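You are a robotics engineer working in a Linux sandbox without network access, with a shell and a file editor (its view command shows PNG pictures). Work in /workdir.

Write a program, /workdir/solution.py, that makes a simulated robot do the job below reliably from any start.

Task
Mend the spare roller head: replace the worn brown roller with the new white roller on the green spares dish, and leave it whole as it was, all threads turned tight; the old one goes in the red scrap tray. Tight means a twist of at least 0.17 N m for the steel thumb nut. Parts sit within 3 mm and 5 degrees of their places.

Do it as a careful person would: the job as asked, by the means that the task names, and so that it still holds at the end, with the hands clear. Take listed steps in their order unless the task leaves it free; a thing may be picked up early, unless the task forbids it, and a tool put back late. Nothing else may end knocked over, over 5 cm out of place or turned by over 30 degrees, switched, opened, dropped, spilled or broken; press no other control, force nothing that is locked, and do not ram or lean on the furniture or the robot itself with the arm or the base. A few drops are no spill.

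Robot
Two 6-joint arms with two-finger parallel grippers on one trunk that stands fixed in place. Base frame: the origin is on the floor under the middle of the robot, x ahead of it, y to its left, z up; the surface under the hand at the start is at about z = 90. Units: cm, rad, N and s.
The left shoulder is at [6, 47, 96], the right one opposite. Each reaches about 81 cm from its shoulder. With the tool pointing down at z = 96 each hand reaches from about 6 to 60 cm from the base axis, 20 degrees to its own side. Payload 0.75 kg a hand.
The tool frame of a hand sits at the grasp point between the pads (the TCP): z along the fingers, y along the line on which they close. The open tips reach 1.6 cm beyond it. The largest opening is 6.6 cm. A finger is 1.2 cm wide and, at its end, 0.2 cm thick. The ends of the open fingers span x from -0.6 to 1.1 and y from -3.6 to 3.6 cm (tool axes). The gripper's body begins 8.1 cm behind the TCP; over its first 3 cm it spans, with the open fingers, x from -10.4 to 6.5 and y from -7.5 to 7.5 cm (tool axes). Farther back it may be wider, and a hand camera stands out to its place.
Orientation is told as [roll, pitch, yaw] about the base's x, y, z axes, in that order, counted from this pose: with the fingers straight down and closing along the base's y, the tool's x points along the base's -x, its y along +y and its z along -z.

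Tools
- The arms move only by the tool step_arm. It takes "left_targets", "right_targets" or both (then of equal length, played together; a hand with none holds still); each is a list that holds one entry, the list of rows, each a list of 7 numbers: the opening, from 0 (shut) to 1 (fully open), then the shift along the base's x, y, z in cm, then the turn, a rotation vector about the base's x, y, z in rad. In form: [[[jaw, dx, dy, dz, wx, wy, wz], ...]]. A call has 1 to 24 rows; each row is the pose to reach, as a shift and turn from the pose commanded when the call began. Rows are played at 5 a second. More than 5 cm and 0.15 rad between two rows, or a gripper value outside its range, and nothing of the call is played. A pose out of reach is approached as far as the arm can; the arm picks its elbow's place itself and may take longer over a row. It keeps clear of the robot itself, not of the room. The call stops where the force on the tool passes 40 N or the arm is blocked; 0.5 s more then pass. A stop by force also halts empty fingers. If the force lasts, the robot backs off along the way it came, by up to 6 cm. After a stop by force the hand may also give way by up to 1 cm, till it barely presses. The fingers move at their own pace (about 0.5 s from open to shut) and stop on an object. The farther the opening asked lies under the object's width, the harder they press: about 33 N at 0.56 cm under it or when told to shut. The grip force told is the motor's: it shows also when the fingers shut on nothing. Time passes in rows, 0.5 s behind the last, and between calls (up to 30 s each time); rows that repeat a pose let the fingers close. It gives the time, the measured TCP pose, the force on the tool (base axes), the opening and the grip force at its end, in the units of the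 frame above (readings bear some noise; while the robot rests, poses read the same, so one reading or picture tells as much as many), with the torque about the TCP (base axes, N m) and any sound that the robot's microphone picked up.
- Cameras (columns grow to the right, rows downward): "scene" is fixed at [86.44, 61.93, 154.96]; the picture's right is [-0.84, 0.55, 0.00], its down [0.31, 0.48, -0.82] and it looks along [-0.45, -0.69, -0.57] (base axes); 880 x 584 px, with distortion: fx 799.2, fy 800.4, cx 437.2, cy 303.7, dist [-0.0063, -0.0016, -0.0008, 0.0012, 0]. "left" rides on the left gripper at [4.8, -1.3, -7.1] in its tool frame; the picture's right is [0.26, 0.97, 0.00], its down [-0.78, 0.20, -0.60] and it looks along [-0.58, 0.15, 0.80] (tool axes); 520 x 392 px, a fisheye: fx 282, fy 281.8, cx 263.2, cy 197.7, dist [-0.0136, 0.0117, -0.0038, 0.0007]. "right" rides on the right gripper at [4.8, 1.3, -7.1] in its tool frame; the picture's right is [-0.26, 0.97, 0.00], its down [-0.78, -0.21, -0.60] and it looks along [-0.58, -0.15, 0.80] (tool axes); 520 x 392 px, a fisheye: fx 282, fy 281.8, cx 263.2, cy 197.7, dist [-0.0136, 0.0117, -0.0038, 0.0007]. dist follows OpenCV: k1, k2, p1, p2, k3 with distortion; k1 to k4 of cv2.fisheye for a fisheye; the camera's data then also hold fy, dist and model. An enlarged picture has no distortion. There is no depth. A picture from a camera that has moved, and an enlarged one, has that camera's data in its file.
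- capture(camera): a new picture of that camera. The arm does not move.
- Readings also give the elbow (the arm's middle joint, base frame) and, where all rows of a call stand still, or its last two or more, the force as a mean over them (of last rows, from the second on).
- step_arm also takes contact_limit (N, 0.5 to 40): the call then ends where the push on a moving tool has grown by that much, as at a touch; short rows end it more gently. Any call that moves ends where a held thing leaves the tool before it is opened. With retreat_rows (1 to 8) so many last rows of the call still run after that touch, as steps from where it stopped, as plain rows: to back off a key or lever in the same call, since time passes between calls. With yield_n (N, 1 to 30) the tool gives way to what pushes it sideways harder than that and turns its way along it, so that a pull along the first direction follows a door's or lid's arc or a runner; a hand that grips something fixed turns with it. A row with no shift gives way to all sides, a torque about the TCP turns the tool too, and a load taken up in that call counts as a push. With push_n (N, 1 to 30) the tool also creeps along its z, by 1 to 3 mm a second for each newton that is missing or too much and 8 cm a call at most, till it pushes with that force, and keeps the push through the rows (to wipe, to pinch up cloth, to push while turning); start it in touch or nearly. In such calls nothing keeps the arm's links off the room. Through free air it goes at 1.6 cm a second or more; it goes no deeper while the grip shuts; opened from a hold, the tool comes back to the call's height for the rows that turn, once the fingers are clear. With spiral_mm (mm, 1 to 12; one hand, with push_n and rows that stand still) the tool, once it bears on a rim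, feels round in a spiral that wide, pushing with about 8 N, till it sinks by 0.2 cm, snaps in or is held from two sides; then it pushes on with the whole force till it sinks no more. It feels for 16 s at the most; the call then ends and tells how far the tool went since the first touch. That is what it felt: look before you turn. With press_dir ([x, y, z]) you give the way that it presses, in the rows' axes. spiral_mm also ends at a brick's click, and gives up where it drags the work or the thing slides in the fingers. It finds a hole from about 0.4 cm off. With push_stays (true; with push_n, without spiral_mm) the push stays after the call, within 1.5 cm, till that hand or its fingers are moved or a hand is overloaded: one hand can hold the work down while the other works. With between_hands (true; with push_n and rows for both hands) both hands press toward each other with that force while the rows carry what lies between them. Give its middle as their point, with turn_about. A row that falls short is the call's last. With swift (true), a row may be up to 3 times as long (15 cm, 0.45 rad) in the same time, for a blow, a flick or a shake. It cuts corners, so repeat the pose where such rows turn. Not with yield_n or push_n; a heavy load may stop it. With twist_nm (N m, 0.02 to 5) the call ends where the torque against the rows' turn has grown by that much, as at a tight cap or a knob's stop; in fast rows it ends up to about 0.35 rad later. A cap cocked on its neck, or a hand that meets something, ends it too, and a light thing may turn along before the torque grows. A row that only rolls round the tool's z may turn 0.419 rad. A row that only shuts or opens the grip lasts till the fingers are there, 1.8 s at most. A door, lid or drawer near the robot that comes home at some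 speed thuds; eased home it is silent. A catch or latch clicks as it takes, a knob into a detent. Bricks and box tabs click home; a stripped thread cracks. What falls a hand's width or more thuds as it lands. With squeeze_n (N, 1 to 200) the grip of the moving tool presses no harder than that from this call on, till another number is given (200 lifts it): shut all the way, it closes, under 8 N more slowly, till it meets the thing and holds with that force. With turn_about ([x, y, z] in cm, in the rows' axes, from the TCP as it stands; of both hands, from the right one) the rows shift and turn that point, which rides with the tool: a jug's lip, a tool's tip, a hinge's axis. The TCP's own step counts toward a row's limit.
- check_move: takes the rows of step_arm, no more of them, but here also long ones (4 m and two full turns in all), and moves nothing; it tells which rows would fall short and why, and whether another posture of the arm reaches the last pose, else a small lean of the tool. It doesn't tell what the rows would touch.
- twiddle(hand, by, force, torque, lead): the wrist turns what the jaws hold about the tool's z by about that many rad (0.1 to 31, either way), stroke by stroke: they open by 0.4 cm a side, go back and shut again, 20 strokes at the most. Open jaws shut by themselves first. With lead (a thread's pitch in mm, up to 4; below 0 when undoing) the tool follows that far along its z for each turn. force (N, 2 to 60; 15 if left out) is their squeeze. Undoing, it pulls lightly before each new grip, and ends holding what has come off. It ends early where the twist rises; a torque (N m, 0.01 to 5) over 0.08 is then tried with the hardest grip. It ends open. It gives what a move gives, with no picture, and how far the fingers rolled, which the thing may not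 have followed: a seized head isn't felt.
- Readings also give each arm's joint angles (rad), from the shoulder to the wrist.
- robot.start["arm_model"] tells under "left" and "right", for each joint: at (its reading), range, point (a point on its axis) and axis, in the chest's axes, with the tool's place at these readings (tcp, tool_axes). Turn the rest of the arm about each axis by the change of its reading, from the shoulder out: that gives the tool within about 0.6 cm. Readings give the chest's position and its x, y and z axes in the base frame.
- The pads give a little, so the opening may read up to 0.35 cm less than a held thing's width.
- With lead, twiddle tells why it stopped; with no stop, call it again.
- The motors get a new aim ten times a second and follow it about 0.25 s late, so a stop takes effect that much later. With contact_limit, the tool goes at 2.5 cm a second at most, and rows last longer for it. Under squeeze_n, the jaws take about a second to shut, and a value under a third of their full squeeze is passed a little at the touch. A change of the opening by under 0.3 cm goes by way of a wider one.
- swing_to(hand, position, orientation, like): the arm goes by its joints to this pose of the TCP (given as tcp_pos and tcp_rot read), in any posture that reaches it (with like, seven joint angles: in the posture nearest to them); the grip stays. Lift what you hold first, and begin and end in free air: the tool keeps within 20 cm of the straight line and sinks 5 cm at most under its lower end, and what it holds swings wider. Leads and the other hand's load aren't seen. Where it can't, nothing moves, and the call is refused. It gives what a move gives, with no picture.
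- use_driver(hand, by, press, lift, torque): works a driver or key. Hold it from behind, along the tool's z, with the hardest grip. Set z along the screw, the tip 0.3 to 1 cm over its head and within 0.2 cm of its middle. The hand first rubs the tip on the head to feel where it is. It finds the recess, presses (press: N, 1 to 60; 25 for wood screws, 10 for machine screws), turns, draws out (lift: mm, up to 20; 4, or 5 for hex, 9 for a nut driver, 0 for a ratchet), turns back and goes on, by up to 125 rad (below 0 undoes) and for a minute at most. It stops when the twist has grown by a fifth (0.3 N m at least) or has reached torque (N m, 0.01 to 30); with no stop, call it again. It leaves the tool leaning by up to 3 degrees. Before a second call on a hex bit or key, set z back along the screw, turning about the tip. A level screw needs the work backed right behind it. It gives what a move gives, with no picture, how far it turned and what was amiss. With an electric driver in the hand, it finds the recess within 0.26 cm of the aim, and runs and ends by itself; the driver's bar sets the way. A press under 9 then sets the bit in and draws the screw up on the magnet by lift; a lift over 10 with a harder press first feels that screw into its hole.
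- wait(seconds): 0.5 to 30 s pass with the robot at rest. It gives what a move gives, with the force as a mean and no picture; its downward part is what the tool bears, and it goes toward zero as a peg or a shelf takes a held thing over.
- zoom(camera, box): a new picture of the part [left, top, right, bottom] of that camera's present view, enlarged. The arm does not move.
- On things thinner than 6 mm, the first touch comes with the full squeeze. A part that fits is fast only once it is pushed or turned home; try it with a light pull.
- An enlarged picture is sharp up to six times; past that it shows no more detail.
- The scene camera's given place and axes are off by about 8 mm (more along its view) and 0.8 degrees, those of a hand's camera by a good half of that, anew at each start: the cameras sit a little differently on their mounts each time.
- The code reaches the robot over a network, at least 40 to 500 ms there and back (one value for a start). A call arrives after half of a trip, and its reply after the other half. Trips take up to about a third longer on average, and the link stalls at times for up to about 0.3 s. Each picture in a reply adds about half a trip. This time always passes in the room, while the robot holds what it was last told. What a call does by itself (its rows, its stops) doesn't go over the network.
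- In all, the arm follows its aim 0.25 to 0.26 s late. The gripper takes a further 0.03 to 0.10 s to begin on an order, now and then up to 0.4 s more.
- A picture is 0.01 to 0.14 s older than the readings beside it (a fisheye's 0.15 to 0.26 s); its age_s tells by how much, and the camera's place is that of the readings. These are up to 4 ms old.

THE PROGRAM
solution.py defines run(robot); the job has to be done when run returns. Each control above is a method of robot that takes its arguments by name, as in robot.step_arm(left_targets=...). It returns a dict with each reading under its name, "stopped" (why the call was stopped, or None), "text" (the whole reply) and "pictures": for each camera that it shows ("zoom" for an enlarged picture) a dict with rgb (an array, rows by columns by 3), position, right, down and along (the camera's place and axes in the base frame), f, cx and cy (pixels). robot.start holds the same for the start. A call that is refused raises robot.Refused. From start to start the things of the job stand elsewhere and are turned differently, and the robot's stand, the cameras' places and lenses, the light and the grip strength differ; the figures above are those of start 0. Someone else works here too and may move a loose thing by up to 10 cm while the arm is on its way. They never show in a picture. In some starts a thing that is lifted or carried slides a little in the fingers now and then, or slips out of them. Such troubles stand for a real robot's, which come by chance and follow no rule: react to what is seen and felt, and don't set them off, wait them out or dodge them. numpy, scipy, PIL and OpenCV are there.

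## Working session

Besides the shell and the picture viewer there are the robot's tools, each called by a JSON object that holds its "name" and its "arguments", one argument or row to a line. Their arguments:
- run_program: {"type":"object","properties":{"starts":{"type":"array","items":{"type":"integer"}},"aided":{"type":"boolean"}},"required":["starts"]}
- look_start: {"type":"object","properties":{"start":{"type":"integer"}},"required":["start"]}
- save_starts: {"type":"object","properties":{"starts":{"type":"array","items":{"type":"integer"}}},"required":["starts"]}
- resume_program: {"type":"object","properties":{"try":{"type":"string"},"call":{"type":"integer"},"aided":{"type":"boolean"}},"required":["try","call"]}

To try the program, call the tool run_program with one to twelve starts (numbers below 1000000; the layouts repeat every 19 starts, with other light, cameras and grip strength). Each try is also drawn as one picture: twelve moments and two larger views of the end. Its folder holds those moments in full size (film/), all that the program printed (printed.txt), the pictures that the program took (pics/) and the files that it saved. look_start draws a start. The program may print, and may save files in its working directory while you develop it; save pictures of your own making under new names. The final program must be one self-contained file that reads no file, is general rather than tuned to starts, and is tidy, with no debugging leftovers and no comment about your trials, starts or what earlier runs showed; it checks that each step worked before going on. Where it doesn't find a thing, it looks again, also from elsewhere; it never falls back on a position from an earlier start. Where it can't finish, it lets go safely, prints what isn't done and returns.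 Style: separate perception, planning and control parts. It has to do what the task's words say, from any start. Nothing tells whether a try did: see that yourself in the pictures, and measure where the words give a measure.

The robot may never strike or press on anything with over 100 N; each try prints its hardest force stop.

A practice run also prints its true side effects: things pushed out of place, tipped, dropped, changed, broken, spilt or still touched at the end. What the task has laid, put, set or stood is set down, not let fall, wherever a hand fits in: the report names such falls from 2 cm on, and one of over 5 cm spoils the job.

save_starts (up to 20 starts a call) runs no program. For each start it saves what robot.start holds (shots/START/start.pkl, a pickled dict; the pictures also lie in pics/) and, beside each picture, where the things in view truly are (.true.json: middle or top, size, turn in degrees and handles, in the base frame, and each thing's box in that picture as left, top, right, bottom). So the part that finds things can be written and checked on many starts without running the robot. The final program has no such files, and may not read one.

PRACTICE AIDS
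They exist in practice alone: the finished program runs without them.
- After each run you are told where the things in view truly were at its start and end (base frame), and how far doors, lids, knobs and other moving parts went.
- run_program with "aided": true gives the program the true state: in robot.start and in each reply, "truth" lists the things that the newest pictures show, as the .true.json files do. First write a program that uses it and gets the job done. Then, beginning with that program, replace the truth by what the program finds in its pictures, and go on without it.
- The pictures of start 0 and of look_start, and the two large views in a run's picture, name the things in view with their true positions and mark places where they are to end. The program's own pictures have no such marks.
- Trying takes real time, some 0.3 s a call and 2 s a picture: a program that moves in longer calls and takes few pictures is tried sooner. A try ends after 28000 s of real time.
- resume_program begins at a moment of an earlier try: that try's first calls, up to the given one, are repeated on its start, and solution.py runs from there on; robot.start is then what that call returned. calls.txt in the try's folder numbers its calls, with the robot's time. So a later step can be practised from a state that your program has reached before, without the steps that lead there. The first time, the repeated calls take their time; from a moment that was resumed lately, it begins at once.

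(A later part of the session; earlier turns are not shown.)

```bash
cd /workdir/dev && cat m30_fit.py m35_find.py m36_view.py
```

```text
# ======================================================================================
# Perception: pictures, and fitting a shape's edges to them
# ======================================================================================


class Picture:
    """One picture with its lens; `place` is the camera's pose as the robot reads it."""

    def __init__(self, data, contrast=1.0):
        self.rgb = np.ascontiguousarray(data["rgb"])
        self.height, self.width = self.rgb.shape[:2]
        self.focal = np.array([data["f"], data.get("fy", data["f"])], float)
        self.centre = np.array([data["cx"], data["cy"]], float) - 0.5
        self.model, self.dist = data.get("model"), data.get("dist")
        axes = Rotation.from_matrix(np.c_[data["right"], data["down"], data["along"]]).as_matrix()
        self.place = pose(data["position"], axes)
        self.tones = contrast * cv2.GaussianBlur(np.sqrt(self.rgb.astype(np.float32) + 8), (0, 0), 0.7)

    def project(self, points):
        """Pixels of points that are given in the camera's frame."""
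        xy, depth = points[..., :2], points[..., 2:]
        if self.model == "fisheye":
            radius = np.linalg.norm(xy, axis=-1, keepdims=True) + 1e-12
            angle = np.arctan2(radius, depth)
            flat = xy / radius * angle * np.polyval([*self.dist[::-1], 1], np.minimum(angle, 1.4) ** 2)
        else:
            flat = xy / np.maximum(depth, 1e-3)
            if self.model == "radial":
                k1, k2, p1, p2, k3 = self.dist
                u, v = flat[..., 0].clip(-2, 2), flat[..., 1].clip(-2, 2)
                r2 = u * u + v * v
                gain = 1 + r2 * (k1 + r2 * (k2 + r2 * k3))
                flat = np.stack([u * gain + 2 * p1 * u * v + p2 * (r2 + 2 * u * u),
                                 v * gain + p1 * (r2 + 2 * v * v) + 2 * p2 * u * v], -1)
        return flat * self.focal + self.centre

    def rays(self, pixels):
        """Unit sight lines, in the camera's frame, through pixels."""
        flat = (np.asarray(pixels, float) - self.centre) / self.focal
        if self.model != "fisheye":
            return unit(np.concatenate([flat, np.ones_like(flat[..., :1])], -1))
        bent = np.linalg.norm(flat, axis=-1, keepdims=True)
        angle = bent
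        for _ in range(4):
            angle = bent / np.polyval([*self.dist[::-1], 1], angle ** 2)
        return np.concatenate([unit(flat) * np.sin(angle), np.cos(angle)], -1)

    def contains(self, pixels, border=3):
        inside = (pixels >= border).all(-1) & (pixels < np.array([self.width, self.height]) - border).all(-1)
        if self.model == "fisheye":
            inside &= np.linalg.norm((pixels - self.centre) / self.focal, axis=-1) < 1.0
        return inside

    def sample(self, image, pixels):
        grid = pixels.astype(np.float32)
        return cv2.remap(image, grid[..., 0], grid[..., 1], cv2.INTER_LINEAR, borderMode=cv2.BORDER_REPLICATE)

    def edge_lines(self, place, points, tangents):
        """Pixels and unit normals of a body's edge points."""
        pixels = self.project(apply(place, points))
        along = unit(self.project(apply(place, points + 0.01 * tangents)) - pixels)
        return pixels, along[:, ::-1] * (1, -1)

    def edge_profiles(self, pixels, normals, reach):
        """How much of an edge lies at each step along each normal, from 0 to 1, and exactly where."""
        steps = np.arange(-reach - 2, reach + 3)
        line = pixels[:, None] + steps[None, :, None] * normals[:, None]
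        along = normals[:, None, ::-1] * (1, -1)
        strips = [self.sample(self.tones, line + k * along) for k in (-1.5, 0, 1.5)]
        mean = sum(strips) / 3
        across = np.linalg.norm(mean[:, 2:] - mean[:, :-2], axis=-1) / 2
        lengthwise = np.linalg.norm(strips[2] - strips[0], axis=-1)[:, 1:-1] / 3
        before, here, after = across[:, :-2], across[:, 1:-1], across[:, 2:]
        clean = np.maximum(here - 1.5 * lengthwise[:, 1:-1], 0)
        strength = clean ** 2 / (clean ** 2 + 0.2 ** 2) * ((here >= before) & (here > after))
        shift = (before - after) / np.minimum(2 * (before - 2 * here + after), -1e-6)
        return strength, steps[2:-2] + shift.clip(-0.5, 0.5)


class Fit:
    """A body's pose in the camera's frame; `support` is the share of its edges that was found."""

    def __init__(self, place, support, count, covariance):
        self.place, self.support, self.count, self.covariance = place, support, count, covariance
        self.merit = (support - 0.25) * count


def fit_edges(pictures, solids, place, prior, spread, others=(), reach=0.02, spacing=0.2):
    """Refine a body's pose in the camera's frame from pictures that share that frame.

    `spread` is how far the pose may lie from `prior`, as six standard deviations in the body's
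    frame or as a covariance; `reach` is the angle of view within which edges are first sought.
    """
    spread = np.asarray(spread, float)
    stiffness = np.diag(spread ** -2) if spread.ndim == 1 else np.linalg.inv(spread)
    finest = 0.8 / max(picture.focal[0] for picture in pictures)
    widths = list(np.geomspace(max(reach / 2, finest), finest, 5)) + [finest]
    for width in widths:
        points, tangents, groups = visible_edges(solids, place, others, spacing)
        targets = []
        for picture in pictures:
            pixels, normals = picture.edge_lines(place, points, tangents)
            seen = picture.contains(pixels)
            if seen.any():
                sigma = max(width * picture.focal[0], 0.8)
                profile = picture.edge_profiles(pixels[seen], normals[seen], int(2.5 * sigma + 2))
                share = 1 / np.sqrt(np.bincount(groups[seen])[groups[seen]])
                targets.append((picture, points[seen], pixels[seen], normals[seen], sigma, share, *profile))
        support = count = 0
        for _ in range(3):
            matrix, gradient = stiffness.copy(), -stiffness @ as_vector(inverse(prior) @ place)
            support = count = 0
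            for picture, seen, pixels, normals, sigma, share, strength, offsets in targets:
                now = picture.project(apply(place, seen))
                moved = [picture.project(apply(place @ nudge(1e-4 * axis), seen)) for axis in np.eye(6)]
                slope = np.stack([((m - now) * normals).sum(1) * 1e4 for m in moved], 1)
                misses = offsets - ((now - pixels) * normals).sum(1)[:, None]
                belief = strength * np.exp(-0.5 * (misses / sigma) ** 2)
                total = belief.sum(1)
                miss = (belief * misses).sum(1) / (total + 1e-9)
                weight = total / (total + 0.15) * share / sigma ** 2
                matrix += slope.T @ (slope * weight[:, None])
                gradient += slope.T @ (weight * miss)
                support += (strength * np.exp(-0.5 * (misses / (1.5 * sigma)) ** 2)).max(1).sum()
                count += len(seen)
            place = place @ nudge(np.linalg.solve(matrix, gradient))
    return Fit(place, support / max(count, 1), count, np.linalg.inv(matrix))


def edge_maps(picture, blur):
    """For each of eight directions, how near every pixel is to an edge with that normal."""
    dx, dy = (cv2.Sobel(picture.tones, cv2.CV_32F, *order) / 8 for order in ((1, 0), (0, 1)))
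    xx, xy, yy = (cv2.blur((a * b).sum(-1), (3, 3)) for a, b in ((dx, dx), (dx, dy), (dy, dy)))
    maps = []
    for angle in np.arange(8) * np.pi / 8:
        c, s = np.cos(angle), np.sin(angle)
        across, lengthwise = c * c * xx + 2 * c * s * xy + s * s * yy, s * s * xx - 2 * c * s * xy + c * c * yy
        clean = np.maximum(across - 4 * lengthwise, 0).astype(np.float32)
        maps.append(cv2.GaussianBlur(clean / (cv2.dilate(clean, np.ones((3, 3))) + 0.25 ** 2), (0, 0), blur))
    return maps


def search_edges(picture, solids, guesses, doubt, others=(), keep=6, spacing=0.35, blur=1.5, up=None, mask=1.0):
    """Slide each guessed pose over the picture, by up to `doubt` across the view; return the likeliest poses.

    With `up`, the vertical in the camera's frame, the body keeps its height; else it swings about the camera.
    Edges count only where `mask` is 1.
    """
    pad = 160
    maps = [np.pad(m * mask, pad) for m in edge_maps(picture, blur)]
    found = []
    for place in guesses:
        points, tangents, _ = visible_edges(solids, place, others, spacing)
        pixels, normals = picture.edge_lines(place, points, tangents)
        seen = picture.contains(pixels)
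        if seen.sum() < 8:
            continue
        middle = apply(place, points[seen].mean(0))
        span = min(int(picture.focal[0] * doubt / np.linalg.norm(middle)) + 1, pad)
        size = 2 * span + 1
        bins = np.round(np.arctan2(normals[seen, 1], normals[seen, 0]) * 8 / np.pi).astype(int) % 8
        score = np.zeros((size, size), np.float32)
        for (u, v), k in zip(np.round(pixels[seen]).astype(int) + pad - span, bins):
            score += maps[k][v:v + size, u:u + size]
        for _ in range(2):
            row, column = np.unravel_index(score.argmax(), score.shape)
            ray = picture.rays(picture.project(middle) + (column - span, row - span))
            if up is None:
                slide = pose(rotation=turn(np.cross(unit(middle), ray)))
            else:
                slide = pose(ray * (middle @ up) / min(ray @ up, -0.05) - middle)
            found.append((score[row, column], seen.sum(), slide @ place))
            cv2.circle(score, (int(column), int(row)), 6, 0, -1)
    usual = 0.7 * max([count for _, count, _ in found], default=0)
    best, apart = [], 0.05 if up is None else 0.6
    for _, _, place in sorted(found, key=lambda item: -item[0] / max(item[1], usual)):
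        if len(best) < keep and all(np.abs(place - other).max() > apart for other in best):
            best.append(place)
    return best


def best_fit(fits):
    return max(fits, key=lambda fit: fit.support, default=Fit(np.eye(4), 0.0, 0, np.eye(6)))


def fit_fingers(picture, guess):
    """The tool's pose in its camera's frame, from the outline of the open fingers."""
    shape = finger_shape(FULL_OPENING)
    guesses = [raised(guess, depth) for depth in np.arange(-2.4, 2.5, 0.4)]
    spread = (0.7, 0.7, 1.0, 0.007, 0.007, 0.007)
    return best_fit(fit_edges([picture], shape, place, guess, spread, reach=0.03, spacing=0.08)
                    for place in search_edges(picture, shape, guesses, 1.2, keep=5, spacing=0.15))


def fit_head(picture, solids, guess, pivot, others):
    """The head's pose near a guess; an error of the arm's reading turns the view about `pivot`."""
    spread = (2, 2, 2, 0.1, 0.1, 0.1)
    fit = fit_edges([picture], solids, guess, guess, spread, others)
    if fit.support < 0.45:
        turns = np.stack(np.meshgrid(*[(-0.06, 0, 0.06)] * 3), -1).reshape(-1, 3)
        guesses = [guess @ pose(pivot, turn(vector)) @ pose(-pivot) for vector in turns]
        fit = best_fit([fit] + [fit_edges([picture], solids, place, guess, spread, others, reach=0.04)
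                                for place in search_edges(picture, solids, guesses, 1.8, others, keep=4)])
    return fit if fit.support > 0.35 and fit.merit > 55 else None


def fit_resting(picture, shape, guess, up, others):
    """The pose of a body that rests on a level surface; `up` is the vertical in the camera's frame."""
    axis = guess[:3, :3].T @ up
    vertical, level = np.outer(axis, axis), np.eye(3) - np.outer(axis, axis)
    spread = block_diag(level + 0.25 ** 2 * vertical, 0.01 ** 2 * level + 0.25 ** 2 * vertical)
    return fit_edges([picture], shape, guess, guess, spread, others, spacing=0.08)


def fit_leaning(picture, shape, guess, others):
    """The pose of a body that may lean in any way, at any height."""
    return fit_edges([picture], shape, guess, guess, (1, 1, 1, 0.15, 0.15, 0.15), others, spacing=0.08)


def fit_on_seat(picture, part, seat, others):
    """The pose of a part somewhere on its pins or stud."""
    guesses = [seat @ pose(UP * rise) for rise in np.arange(0, part.entry_z - part.seat_z + 0.1, 0.25)]
    spread = (0.05, 0.05, 0.15, 0.004, 0.004, 0.004)
    return best_fit(fit_edges([picture], part.shape(), guess, guess, spread, others, reach=0.012, spacing=0.08)
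                    for guess in guesses)


def fit_load(picture, part, hold, mount, others):
    """The pose of a part between the fingers, where it may have slid or swivelled from the pose `hold`."""
    shape, guess = part.shape(), mount @ hold
    spread = (0.3, 0.3, 0.2, 0.03, 0.03, 0.05)
    fit = fit_edges([picture], shape, guess, guess, spread, others, reach=0.04, spacing=0.08)
    if fit.support < 0.55:
        guesses = [mount @ pose(PAD + UP * slide, turn((0, swivel, 0))) @ pose(-PAD) @ hold
                   for swivel in np.arange(-0.36, 0.4, 0.09) for slide in (-0.3, 0, 0.3, 0.6)]
        other = best_fit(fit_edges([picture], shape, place, place, spread, others, spacing=0.08)
                         for place in search_edges(picture, shape, guesses, 0.7, others, keep=5, spacing=0.1))
        fit = other if other.support > fit.support + 0.08 else fit
    return fit


def colour_of(picture, part, place, others):
    """The median colour of what shows of a part, or None if it is hidden."""
    points = visible_edges(part.shape(), place, others, 0.1)[0]
    pixels = picture.project(apply(place, 0.75 * points + 0.25 * UP * part.height / 2))
    pixels = pixels[picture.contains(pixels)]
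    return np.median(picture.sample(picture.rgb, pixels[None])[0], axis=0) if len(pixels) > 20 else None


# ======================================================================================
# Perception: the bench as seen from above, and the search for things on it
# ======================================================================================

CELL = 0.4
CELLS = np.stack(np.meshgrid(np.arange(14, 72, CELL), np.arange(-56, 68, CELL), [BENCH_Z], indexing="ij"), -1)[:, :, 0]


def share_near(mask, radius, inner=0.0):
    """For each cell, the share of the cells in a ring around it that the mask holds."""
    steps = np.arange(-int(radius / CELL), int(radius / CELL) + 1) * CELL
    distance = np.hypot(steps, steps[:, None])
    kernel = ((distance >= inner) & (distance <= radius)).astype(np.float32)
    return cv2.filter2D(mask.astype(np.float32), -1, kernel / kernel.sum(), borderType=cv2.BORDER_CONSTANT)


def cell_of(point):
    return tuple(((point - CELLS[0, 0])[:2] / CELL).round().astype(int).clip(0, np.array(CELLS.shape[:2]) - 1))


def distance_to(point):
    return np.linalg.norm(CELLS[..., :2] - np.asarray(point)[:2], axis=-1)


def peaks(score, least, apart, most):
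    """The cells, best first and some way apart, where a score exceeds `least`."""
    found = []
    while len(found) < most and score.max() > least:
        found.append(CELLS[np.unravel_index(score.argmax(), score.shape)])
        score = np.where(distance_to(found[-1]) < apart, -np.inf, score)
    return found


def is_red(rgb):
    red, green, blue = np.moveaxis(rgb.astype(np.float32), -1, 0)
    return (red > 1.5 * green) & (red > 1.5 * blue) & (red > 70)


class View:
    """A picture taken from the pose `camera`, laid out on the bench's cells; `others` may hide things in it."""

    def __init__(self, picture, camera, others):
        self.picture, self.camera, self.others = picture, camera, others
        points = apply(inverse(camera), CELLS)
        pixels = picture.project(points)
        near = picture.contains(pixels) & (np.linalg.norm(points, axis=-1) < 1.8 * (camera[2, 3] - BENCH_Z))
        self.seen = near.copy()
        self.seen[near] = self.in_sight(points[near])
        self.colours = picture.sample(cv2.GaussianBlur(picture.rgb, (0, 0), 0.8), pixels)
        self.vivid = self.colours.min(-1) < 0.55 * self.colours.max(-1)
        self.bare = self.seen & self.bench_coloured()

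    def in_sight(self, points):
        """Which of some points in the camera's frame nothing known hides."""
        free = np.ones(len(points), bool)
        for solids, place, margin in self.others:
            back = inverse(place)
            free &= ~hidden(apply(back, points), back[:3, 3], solids, margin)
        return free

    def unexplained(self, level):
        """A mask of the pixels that show neither a known body's edge nor what of it stands above a level."""
        picture, size = self.picture, (self.picture.width, self.picture.height)
        grid = np.stack(np.meshgrid(*(np.arange(1.5, side, 4) for side in size)), -1)
        rays = picture.rays(grid)
        fall = np.maximum(-rays @ self.camera[2, :3], 0.1)
        free = self.in_sight((rays * (self.camera[2, 3] - level) / fall[..., None]).reshape(-1, 3)).reshape(fall.shape)
        free &= picture.contains(grid, 0) & (fall > 0.55)
        mask = cv2.erode(cv2.resize(free.astype(np.float32), size), np.ones((5, 5)))
        for solids, place, _ in self.others:
            pixels = picture.project(apply(place, visible_edges(solids, place, (), 0.1)[0]))
            for column, row in pixels[picture.contains(pixels)].round():
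                cv2.circle(mask, (int(column), int(row)), 2, 0, -1)
        return mask

    def bench_coloured(self):
        """Smooth cells that have the hue of the large pale surface, or are glare on it."""
        tones = np.log(self.colours.astype(np.float32) + 8)
        smooth = cv2.morphologyEx(tones, cv2.MORPH_GRADIENT, np.ones((3, 3))).max(-1) < 0.15
        pale = tones[self.seen & smooth & ~self.vivid & (self.colours.max(-1) > 120)]
        if len(pale) < 100:
            return np.zeros_like(smooth)
        warmth = pale[:, 0] - pale[:, 2]
        change = tones - np.median(pale[warmth >= np.median(warmth)], axis=0)
        return smooth & (((np.ptp(change, axis=-1) < 0.1) & (change.min(-1) > -0.5)) | (change.min(-1) > -0.04))

    def on_bench(self):
        """The cells in view that bare bench surrounds."""
        inside, broad = np.zeros(self.bare.shape, np.uint8), share_near(self.bare, 2.0) > 0.9
        if broad.any():
            cv2.fillConvexPoly(inside, cv2.convexHull(cv2.findNonZero(broad.astype(np.uint8))), 1)
        return self.seen & (share_near(inside, 2.5) > 0.01)

    def spots(self, wanted, step):
        """One point for each square of the bench that holds some wanted cells in view."""
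        points = CELLS[wanted & self.seen]
        _, square, counts = np.unique(points // step, axis=0, return_inverse=True, return_counts=True)
        return [points[square.ravel() == k].mean(0) for k in np.flatnonzero(counts > 8)]

    def scan(self, shape, stances, wanted, step, keep, **options):
        """The likeliest poses, in the base frame, of a body on the wanted cells."""
        back = inverse(self.camera)
        guesses = [back @ pose(spot) @ stance for spot in self.spots(wanted, step) for stance in stances]
        places = search_edges(self.picture, shape, guesses, 0.7 * step, self.others, keep, up=back[:3, 2], **options)
        return [self.camera @ place for place in places]


def find_head(view, solids):
    """The pose, in the base frame, of the head: a dull block with bare bench around it."""
    fits = []
    for middle in peaks(share_near(view.on_bench() & ~view.bare & ~view.vivid, 4), 0.5, 10, 2):
        stances = turned(np.eye(4), np.pi, np.pi / 16)
        for block in view.scan(solids[:2], stances, distance_to(middle) < 4.5, 5.0, 3, spacing=0.5, blur=2.5):
            guesses = [inverse(view.camera) @ block @ upright(0, 0, 0, yaw) for yaw in (0, np.pi)]
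            fits += [fit_head(view.picture, solids, guess, UP * BLOCK_TOP, view.others) for guess in guesses]
    best = max(filter(None, fits), key=lambda fit: fit.merit, default=None)
    say('   find_head', best and round(best.merit))
    return view.camera @ best.place if best and best.merit > 130 else None


def find_tray(view):
    """The pose, in the base frame, of a red box of the tray's size."""
    red, shape, best = is_red(view.colours) & view.seen, tray_shape(), None
    for place in view.scan(shape, turned(np.eye(4), np.pi, np.pi / 16), share_near(red, 2.0) > 0.7, 4.0, 3, blur=2.0):
        guess = inverse(view.camera) @ place
        fit = fit_edges([view.picture], shape, guess, guess, (1, 1, 0.3, 0.01, 0.01, 0.2), view.others, reach=0.03)
        say('   tray fit %.2f %d' % (fit.support, fit.count), (view.camera @ fit.place)[:3, 3])
        if fit.support > 0.45 and fit.count > 120 and (best is None or fit.support > best.support):
            best = fit
    if best is None:
        return None
    eye, seen = view.camera[:3, 3], view.camera @ best.place
    return upright(*(eye + (seen[:3, 3] - eye) * (eye[2] - BENCH_Z) / (eye[2] - seen[2, 3])), yaw_of(seen))


def spread_out(view, part, places, most):
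    """The first few of some poses of a part that lie on different lines of sight."""
    eye, kept = view.camera[:3, 3], []
    for place in places:
        ray = unit(part.middle(place) - eye)
        if len(kept) < most and all(np.linalg.norm(np.cross(part.middle(other) - eye, ray)) > 1.2 for other in kept):
            kept.append(place)
    return kept


def likely_places(view, part, bare):
    """Poses, in the base frame, at which a part may rest on the bench, or on the floor next to it."""
    back, shape, mask = inverse(view.camera), part.shape(), view.unexplained(BENCH_Z + part.height)
    stances = [stance for tilt in part.tilts for stance in part.stances(tilt)]
    found = view.scan(shape, stances, share_near(bare, 10) > 0.02, 5.0, 200, spacing=0.15, blur=0.9, mask=mask)
    bench, places = share_near(bare, 5) > 0.3, []
    for on_bench, most in ((True, 3), (False, 1)):
        rough = [place for place in found if bench[cell_of(part.middle(place))] == on_bench]
        fits = [fit_resting(view.picture, shape, back @ place, back[:3, 2], view.others)
                for place in spread_out(view, part, rough, 5 * most)]
        fits = [fit for fit in fits if fit.support > 0.4 and part.may_be(colour_of(view.picture, part, fit.place, view.others))]
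        places += spread_out(view, part, [view.camera @ fit.place for fit in sorted(fits, key=lambda fit: -fit.merit)], most)
    return places


def likely_perches(view, part, head):
    """Poses, in the base frame, at which a part may lie on the head or lean on it."""
    back = inverse(view.camera)
    guesses = [back @ pose(apply(head, UP * height)) @ attitude
               for height in np.arange(1.8, 9.5, 1.8) for attitude in part.attitudes()]
    places = search_edges(view.picture, part.shape(), guesses, 9.0, keep=200, spacing=0.2, blur=1.2,
                          mask=view.unexplained(BENCH_Z + 10))
    return spread_out(view, part, [view.camera @ place for place in places], 4)


def fit_part(view, part, place, doubt):
    """The fit of a part within about `doubt` of a place in the base frame: posed as there, or else in any way."""
    picture, shape, others, back = view.picture, part.shape(), view.others, inverse(view.camera)
    middle, up, level = part.middle(place), back[:3, 2], part.lowest(place)
    level = BENCH_Z if level < BENCH_Z + 0.7 else level

    def found(guesses, keep, **options):
        return search_edges(picture, shape, [back @ guess for guess in guesses], doubt, others, keep, 0.1, **options)

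    def better(fit, other, lead):
        return other if other.support > fit.support + lead and other.count > 0.5 * fit.count else fit

    fit = best_fit(fit_resting(picture, shape, guess, up, others) for guess in [back @ place, *found([place], 2, up=up)])
    say('      fit same %.2f %d' % (fit.support, fit.count))
    if fit.support < 0.7:
        spot = pose((*middle[:2], level))
        guesses = [guess for tilt in part.tilts for guess in found([spot @ s for s in part.stances(tilt)], 3, up=up)]
        other = best_fit(fit_resting(picture, shape, guess, up, others) for guess in guesses)
        say('      fit resting %.2f %d tilt %.2f' % (other.support, other.count, tilt_of(view.camera @ other.place)))
        fit = better(fit, other, 0.03)
    if fit.support < 0.62:
        guesses = [fit.place, *found([pose(middle) @ attitude for attitude in part.attitudes()], 5)]
        other = best_fit(fit_leaning(picture, shape, guess, others) for guess in guesses)
        say('      fit leaning %.2f %d tilt %.2f z %.2f' % (other.support, other.count, tilt_of(view.camera @ other.place), part.lowest(view.camera @ other.place)))
        if part.lowest(view.camera @ other.place) > BENCH_Z - 0.8:
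            fit = better(fit, other, 0.08)
    return fit
```

```bash
cd /workdir/dev && cat m38_eye.py m40_plan.py
```

```text
# ======================================================================================
# Perception: what is known of the scene, and how a hand's camera keeps it up to date
# ======================================================================================


class Scene:
    """Poses are in the base frame, as the calibrated arms know it."""

    def __init__(self):
        self.head, self.head_lost, self.head_touched = None, True, False
        self.tray = None
        self.bare = np.zeros(CELLS.shape[:2], bool)
        self.nuts = [Nut(0, STUD_Y), Nut(0, -STUD_Y)]
        self.cover, self.plate = Cover(0, 0), Plate(0, 0)
        self.rollers = [Roller(*pin) for pin in PINS]
        self.worn, self.new = None, Roller(0, 0, seated=False)
        self.new.name, self.new.lost = "new roller", True
        self.parts = [*self.nuts, self.cover, self.plate, *self.rollers, self.new]

    def place_of(self, part):
        return raised(self.head @ part.seat, part.rise) if part.seated else part.place

    def head_solids(self, without=None):
        return head_shape() + [solid for part in self.parts if part.seated and part is not without
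                               for solid in part.shape(*(part.seat[:3, 3] + UP * part.rise))]

    def lying_about(self, without=None):
        return [part for part in self.parts
                if not part.seated and not part.lost and part.place is not None and part is not without]

    def bodies(self, without=None):
        """All that stands on the bench, as (solids, pose)."""
        bodies = [(part.shape(), part.place) for part in self.lying_about(without)]
        if self.tray is not None:
            bodies.append((tray_walls(), self.tray))
        return bodies + [(self.head_solids(without), self.head)]

    def stands(self, part):
        """Tell whether a part is seated or upright on the bench."""
        return part.seated or (tilt_of(part.place) < 0.08 and part.place[2, 3] < BENCH_Z + 1.2)

    def in_tray(self, part):
        if part not in self.lying_about() or self.tray is None:
            return False
        return (np.abs(apply(inverse(self.tray), part.middle(part.place))) < (3.2, 4.2, 2.5)).all()


class Eye:
    """A hand's camera. It takes pictures from where the arm is."""

    def __init__(self, arm, scene):
        self.arm, self.scene = arm, scene

    def hand_in_front(self, margin=0.1):
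        arm = self.arm
        load = [(arm.load.shape(), arm.mount @ arm.hold, margin)] if arm.load else []
        return [(finger_shape(arm.opening), arm.mount, margin), *load]

    def all_in_front(self, without=None):
        """What may hide things, as (solids, pose in the camera's frame, margin)."""
        back = inverse(self.arm.camera)
        bodies = [] if self.scene.head_lost else self.scene.bodies(without)
        return self.hand_in_front(0.15) + [(solids, back @ place, 0.1) for solids, place in bodies]

    def view(self, contrast=1.0):
        """A view of the bench; with a calibrated arm it also goes into the map of bare places."""
        arm, scene = self.arm, self.scene
        view = View(arm.capture(contrast), arm.camera, self.hand_in_front(0.2))
        if arm.calibration.lessons:
            scene.bare = (scene.bare | view.bare) & ~(view.seen & view.vivid)
        return view

    def sight_fingers(self):
        arm = self.arm
        picture = arm.zoom(np.array([0, 0, 10.0]), 6.0)
        return fit_fingers(picture, inverse(picture.place) @ arm.reading)

    def spot_head(self):
        scene = self.scene
        place = find_head(self.view(), scene.head_solids())
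        if place is not None:
            scene.head, scene.head_touched = upright(*place[:2, 3], BENCH_Z, yaw_of(place)), True
        return place is not None

    def sight_head(self):
        """Correct the arm's calibration by the head, or the head's pose if that may have changed."""
        arm, scene = self.arm, self.scene
        fit = fit_head(arm.capture(), scene.head_solids(), inverse(arm.camera) @ scene.head,
                       apply(inverse(scene.head), arm.tool[:3, 3]), self.hand_in_front())
        scene.head_lost = fit is None
        if fit is None:
            raise Setback("the roller head is not where it was")

        def follow():
            seen = arm.camera @ fit.place
            scene.head, scene.head_touched = upright(*seen[:2, 3], BENCH_Z, yaw_of(seen)), False

        error = pose_error(arm.camera @ fit.place, scene.head)
        say('   head sup %.2f %d' % (fit.support, fit.count), error[:3], np.degrees(error[3:]), scene.head_touched)
        moved = scene.head_touched or (arm.calibration.lessons > 2 and np.linalg.norm(error * (1, 1, 0, 0, 0, 15)) > 0.8)
        if moved:
            follow()
        tool = inverse(fit.place) @ arm.mount
        carry, doubt = adjoint(inverse(tool)), fit.covariance + moved * np.diag([4.0, 4.0, 0, 0, 0, 0.02])
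        arm.calibration.learn(arm.joints, arm.reading, scene.head @ tool, carry @ doubt @ carry.T)
        if moved:
            follow()
        return fit.place

    def sight_seat(self, part):
        """Tell whether a part is on its pins or stud, and note how far above its seat."""
        scene, head = self.scene, self.sight_head()
        seat, others = head @ part.seat, self.hand_in_front() + [(scene.head_solids(part), head, 0.0)]
        picture = self.arm.zoom(part.middle(seat), part.radius + 2.0, part.contrast)
        fit = fit_on_seat(picture, part, seat, others)
        say('   seat', part.name, 'sup %.2f' % fit.support, fit.count, as_vector(inverse(seat) @ fit.place), colour_of(picture, part, fit.place, others))
        if fit.support < 0.4 or not part.may_be(colour_of(picture, part, fit.place, others)):
            return False
        part.seated, part.lost, part.rise = True, False, max((inverse(seat) @ fit.place)[2, 3], 0.0)
        return True

    def sight_worn_roller(self):
        """Tell whether just one of the head's rollers is brown, and note which."""
        scene, head = self.scene, self.sight_head()
        picture = self.arm.zoom(apply(head, UP * PLATE_SEAT), 5.0)
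        brown = [roller for roller in scene.rollers if is_brown(colour_of(
            picture, roller, head @ roller.seat, self.hand_in_front() + [(scene.head_solids(roller), head, 0.0)]))]
        if len(brown) == 1:
            scene.worn = brown[0]
            scene.worn.name, scene.worn.may_be, scene.new.seat = "worn roller", is_brown, scene.worn.seat
        return len(brown) == 1

    def examine(self, part, place, doubt):
        """How well a part matches an enlarged picture of a place, from 0 to 1, and its pose there."""
        arm, others = self.arm, self.all_in_front(part)
        picture = arm.zoom(part.middle(inverse(arm.camera) @ place), part.radius + 1.5 + doubt, part.contrast)
        fit = fit_part(View(picture, arm.camera, others), part, place, doubt)
        seen = part.aligned(arm.camera @ fit.place, pose(rotation=turn((0, -0.3, 0))) if part.lost else place)
        say('   part', part.name, 'sup %.2f' % fit.support, fit.count, 'tilt %.2f' % tilt_of(seen), part.middle(seen), pose_error(seen, place), colour_of(picture, part, fit.place, others))
        possible = (fit.count > 60 and room(part.middle(seen), self.scene.bodies(part)) > 0.2
                    and part.may_be(colour_of(picture, part, fit.place, others)))
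        return fit.support * possible, levelled(seen) if tilt_of(seen) < 0.08 else seen

    def sight_part(self, part, least=0.45):
        """Tell whether a part is about where it is thought to be, and note exactly where."""
        support, seen = self.examine(part, part.place, 1.2)
        part.lost = support < least
        if part.lost:
            part.misses.append(part.middle(part.place))
        else:
            part.place = seen
        return not part.lost

    def spot_part(self, part, view, on_head=False):
        """What looks like a part in a view, as (score, pose); bare bench around it speaks for it."""
        scene, finds = self.scene, []
        view.others = self.all_in_front(part)
        places = likely_places(view, part, scene.bare) + (likely_perches(view, part, scene.head) if on_head else [])
        around = share_near(scene.bare, part.radius + 4)
        for place in places:
            if room(part.middle(place), scene.bodies(part)) > 0:
                support, seen = self.examine(part, place, 0.8)
                if support > 0.45:
                    finds.append((support + 0.2 * min(around[cell_of(part.middle(seen))], 0.5), seen))
                if support > 0.7:
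                    break
        return finds

    def sight_load(self):
        """Tell whether the load is seen in the fingers, and note how it sits there."""
        arm, part = self.arm, self.arm.load
        picture = arm.zoom(part.middle(arm.mount @ arm.hold), part.radius + 1.5, part.contrast)
        fit = fit_load(picture, part, arm.hold, arm.mount, [(finger_shape(arm.opening), arm.mount, 0.08)])
        say('   load', part.name, 'sup %.2f' % fit.support, fit.count, as_vector(inverse(arm.mount @ arm.hold) @ fit.place), arm.opening)
        if fit.support > 0.3:
            arm.hold = inverse(arm.mount) @ fit.place
        return fit.support > 0.3


# ======================================================================================
# Planning: from where to look, which hand takes a part and how, and where it is put
# ======================================================================================

SAFE_Z = BENCH_Z + 13.2
EASY_ELBOW, NUT_ELBOW, LEAST_ELBOW = 0.62, 0.42, 0.35
MOST_LEAN = 0.8
BENCH_MIDDLE = np.array([40.0, 8.0, BENCH_Z])


def bearing(arm, point):
    """The direction from an arm's shoulder to a point."""
    x, y = (point - arm.kinematics.shoulder)[:2]
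    return np.arctan2(y, x)


def outward(arm, point):
    return turn(UP * bearing(arm, point))[:, 0]


def roll_of(arm, tool):
    """How far the wrist is rolled at a pose of the tool."""
    return wrap(np.arctan2(-tool[0, 1], tool[1, 1]) - bearing(arm, tool[:3, 3]))


def lean_for(arm, points, elbow=EASY_ELBOW, beyond=0.0):
    """How far the fingers must point outward, to be `beyond` short of some points with the elbow so bent."""
    length, reach = arm.kinematics.hand_length + beyond, arm.kinematics.span * np.cos(elbow / 2)
    offset = points - arm.shoulder
    distance = np.linalg.norm(offset, axis=-1)
    share = (distance ** 2 + length ** 2 - reach ** 2) / (2 * length * distance)
    return np.maximum(np.arcsin(offset[..., 2] / distance) + np.arcsin(share.clip(-1, 1)), 0)


def leaning(arm, tool, lean):
    """A pose of the tool tipped about its origin, the fingers away from the shoulder."""
    return shifted(tool, np.r_[0, 0, 0, lean * np.cross(outward(arm, tool[:3, 3]), UP)])


def lean_lacking(arm, tool, elbow):
    needed = lean_for(arm, tool[:3, 3], elbow)
    wrist = apply(tool, -UP * arm.kinematics.hand_length)
    if np.linalg.norm(wrist - arm.shoulder) < arm.kinematics.span * np.cos(elbow / 2):
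        return 0.0
    return max(needed - np.arctan2(tool[:3, 2] @ outward(arm, tool[:3, 3]), -tool[2, 2]), 0.0)


def within_reach(arm, tool, elbow=NUT_ELBOW):
    return leaning(arm, tool, lean_lacking(arm, tool, elbow))


def overhead(arm, tool):
    """The pose above a pose at which the hand and its load clear all things."""
    return within_reach(arm, raised(tool, max(SAFE_Z - tool[2, 3], 0)), 0.5)


def hand_pose(arm, point, lean=0.0, tool_point=(0, 0, 0), yaw=None):
    """The fingers down with `tool_point` at `point`; without a yaw, the wrist is not rolled."""
    yaw = bearing(arm, point) if yaw is None else yaw
    return leaning(arm, pose(point, turn(UP * yaw) @ TOOL_DOWN), lean) @ inverse(pose(tool_point))


def viewpoint(arm, point, distance, ahead=0.0, yaw=None):
    """A pose of the tool from which its camera sees a point, `distance` along the fingers and `ahead` of them."""
    lean = lean_for(arm, point - ahead * outward(arm, point), beyond=distance)
    return overhead(arm, hand_pose(arm, point, min(lean, MOST_LEAN), (-ahead, 0, distance), yaw))


def lookout_points(head, middle):
    """Points of the bench to look at: first one, then a grid along the head's line, the nearest first."""
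    grid = [np.array([head[0] + (6 if k % 2 else -5), head[1] + 11 * k, BENCH_Z]) for k in range(-6, 6)]
    grid = sorted((point for point in grid if -46 < point[1] < 58), key=lambda point: np.linalg.norm(point - middle))
    return [np.array([*middle[:2], BENCH_Z])] + grid


def can_look_at(arm, point):
    return lean_for(arm, point, beyond=22) < MOST_LEAN and np.linalg.norm((point - arm.shoulder)[:2]) > 24


def lookout(arm, point):
    return viewpoint(arm, point, 22, yaw=0.3 * bearing(arm, point))


def rest_pose(arm):
    return pose((26, 0.7 * arm.kinematics.shoulder[1], BENCH_Z + 25), TOOL_DOWN)


def backdrops(arm, view):
    """Poses at which the camera sees the fingers against bare bench."""
    score = share_near(view.bare, 7) - lean_for(arm, CELLS)
    return [viewpoint(arm, point, 13, ahead=7) for point in peaks(score, 0.2, 7, 4)]


def cheapest(options, quick_cost, slow_cost):
    """The least sum of two costs, and its option; the slow cost is worked out only while it can matter."""
    best = np.inf, None
    for cost, option in sorted(((quick_cost(option), option) for option in options), key=lambda item: item[0]):
        if cost >= best[0]:
            break
        best = min(best, (cost + slow_cost(option), option), key=lambda item: item[0])
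    return best


def strain(arm, tool, elbow):
    """A cost for a pose of the tool: a stretched arm, a leaning hand, a wrist rolled or bent far."""
    lean, roll = np.arccos(-tool[2, 2].clip(-1, 1)), abs(roll_of(arm, tool))
    inward = -tool[:3, 2] @ outward(arm, tool[:3, 3])
    excess = lean_lacking(arm, tool, elbow) + max(inward - 0.25, 0) + max(roll - 2.5, 0) + max(lean - 0.9, 0)
    return 30 * excess + lean + 0.15 * roll


def crowding(tool, opening, bodies):
    """A cost for a pose of the tool at which the hand comes close to the bench or to some bodies."""
    outline = hand_outline(opening)
    points, wanted = apply(tool, outline), np.minimum(0.9 - 0.25 * outline[:, 2], 1.4)
    space = np.minimum(room(points, bodies), points[:, 2] - BENCH_Z + 0.3)
    return 2 * max((wanted - space).max(), 0) + 20 * max(-space.min(), 0)


class Goal:
    """A place that a part is to reach, a cost for it, and how far above it the hand must still be steady."""

    def __init__(self, place, cost=0.0, rise=1.0):
        self.place, self.cost, self.rise = place, cost, rise


def elbow_for(part):
    return NUT_ELBOW if isinstance(part, Nut) else EASY_ELBOW


def opening_for(width):
    return min(width + 1.8, FULL_OPENING)


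def seat_goals(scene, part):
    """The part on its seat: turned as it was, or else as its symmetry allows."""
    step = part.turn_period or np.pi / 12
    return [Goal(scene.head @ part.seat @ upright(0, 0, 0, yaw), 2.0 * bool(part.turn_period and yaw),
                 part.entry_z + 0.3 - part.seat_z) for yaw in np.arange(0, 2 * np.pi - 0.01, step)]


def rest_goals(arm, part, point, tilts=(0,)):
    """The part put down at a point, as upright as may be; if it lies, then with its top towards the arm."""
    goals = []
    for tilt in {*tilts, *np.negative(tilts)}:
        for stance in turned(part.stance(tilt), 2 * np.pi, np.pi / 12):
            away = max(stance[:3, 2] @ outward(arm, point), 0)
            goals.append(Goal(pose(point) @ stance, 3 * abs(tilt) + away))
    return goals


def plan_release(arm, bodies, part, hold, opening, goals):
    """The cost of the best goal for a part that is held so, and that goal."""
    back = inverse(hold)
    return cheapest(goals, lambda goal: goal.cost + strain(arm, raised(goal.place @ back, goal.rise), elbow_for(part)),
                    lambda goal: crowding(goal.place @ back, opening, bodies))


def grip_of(part, place):
    return part.top_grip if tilt_of(place) < 0.7 else part.side_grip


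def grasp_poses(part, place):
    """Poses of the tool, the fingers more or less down, that close across a part's axis."""
    axis, tilt = place[:3, 2], tilt_of(place)
    frame, yaws = turn(UP * np.arctan2(axis[1], axis[0])) @ turn((0, tilt, 0)), np.arange(24) * np.pi / 12
    if isinstance(part, Cover):
        frame, yaws = place[:3, :3], (-np.pi / 2, np.pi / 2)
    leans = np.arange(0, MOST_LEAN, 0.04) if tilt < 0.05 else np.arange(-np.pi, np.pi, np.pi / 32)
    rotations = [frame @ turn(UP * yaw) @ turn((0, -lean, 0)) @ TOOL_DOWN for yaw in yaws for lean in leans]
    point = apply(place, UP * grip_of(part, place)[0])
    return [pose(point, rotation) @ pose(-PAD) for rotation in rotations if -rotation[2, 2] > np.cos(MOST_LEAN)]


def plan_grasp(arm, scene, part, goals):
    """The pose in the tool's frame at which to hold a part, so that it can be taken and brought to a goal."""
    place, bodies = scene.place_of(part), scene.bodies(part)
    opening = opening_for(grip_of(part, place)[1])
    rise = part.entry_z + 0.5 - part.seat_z if part.seated else 1.0

    def cost_here(tool):
        askew = np.arccos(np.clip(-tool[:3, 2] @ place[:3, 2], -1, 1)) if tilt_of(place) > 0.05 else 0
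        return strain(arm, raised(tool, rise), elbow_for(part)) + 4 * askew + 3 * abs(tool[2, 1])

    def cost_further(tool):
        there = plan_release(arm, bodies, part, inverse(tool) @ place, opening, goals)[0] if goals else 0
        return crowding(tool, opening, bodies) + there

    cost, tool = cheapest(grasp_poses(part, place), cost_here, cost_further)
    say('   grasp', part.name, arm.side, tool is not None and 'cost %.2f roll %.2f lean %.2f crowd %.2f strain %.2f' % (cost, roll_of(arm, tool), np.arccos(-tool[2, 2].clip(-1, 1)), crowding(tool, opening, bodies), strain(arm, tool, LEAST_ELBOW)))
    if tool is None or crowding(tool, opening, bodies) > 8 or strain(arm, tool, LEAST_ELBOW) > 4:
        part.lost = True
        part.misses.append(part.middle(place))
        raise Setback(f"the hand cannot get at the {part.name}")
    return inverse(tool) @ place


def spot_costs(scene, part):
    """For each cell, a cost for putting a part down there: it wants bare bench and room on all sides."""
    covered = 1 - share_near(scene.bare, part.radius + 1.5)
    space = room(CELLS + UP * 0.5, scene.bodies(part)) - part.radius
    return 20 * covered + np.maximum(3.5 - space, 0) ** 2 + 2 * (1 - share_near(scene.bare, part.radius + 6))


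def best_spot(costs):
    say('   spot cost %.2f' % costs.min(), CELLS[np.unravel_index(costs.argmin(), costs.shape)])
    if costs.min() > 12:
        raise Setback("there is no free place on the bench")
    return CELLS[np.unravel_index(costs.argmin(), costs.shape)]


def parking_spot(arm, scene, part, near):
    stretch = lean_for(arm, CELLS + UP * 3, 0.9) + np.maximum(32 - distance_to(arm.shoulder), 0) / 20
    return best_spot(spot_costs(scene, part) + 0.06 * distance_to(near) + 6 * stretch)


def effort(arm, *points):
    """How hard it is for an arm to work at some points; one that has not worked yet counts a little more."""
    return max(lean_for(arm, point + UP * 2) for point in points) + 0.15 * (not arm.calibration.lessons)


def plan_carry(arms, scene, part, goal):
    """The arm that brings a part to a point; and, if it cannot well fetch it, the spot where the other leaves it."""
    start = part.middle(scene.place_of(part))
    direct = min(arms, key=lambda arm: effort(arm, start, goal))
    first, second = (min(arms, key=lambda arm: effort(arm, point)) for point in (start, goal))
    if first is not second and effort(direct, start, goal) > 0.5:
        leans = np.maximum(lean_for(first, CELLS + UP * 3), lean_for(second, CELLS + UP * 3))
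        costs = spot_costs(scene, part) + 10 * leans
        if costs.min() < 10 * effort(direct, start, goal):
            return second, best_spot(costs)
    return direct, None
```

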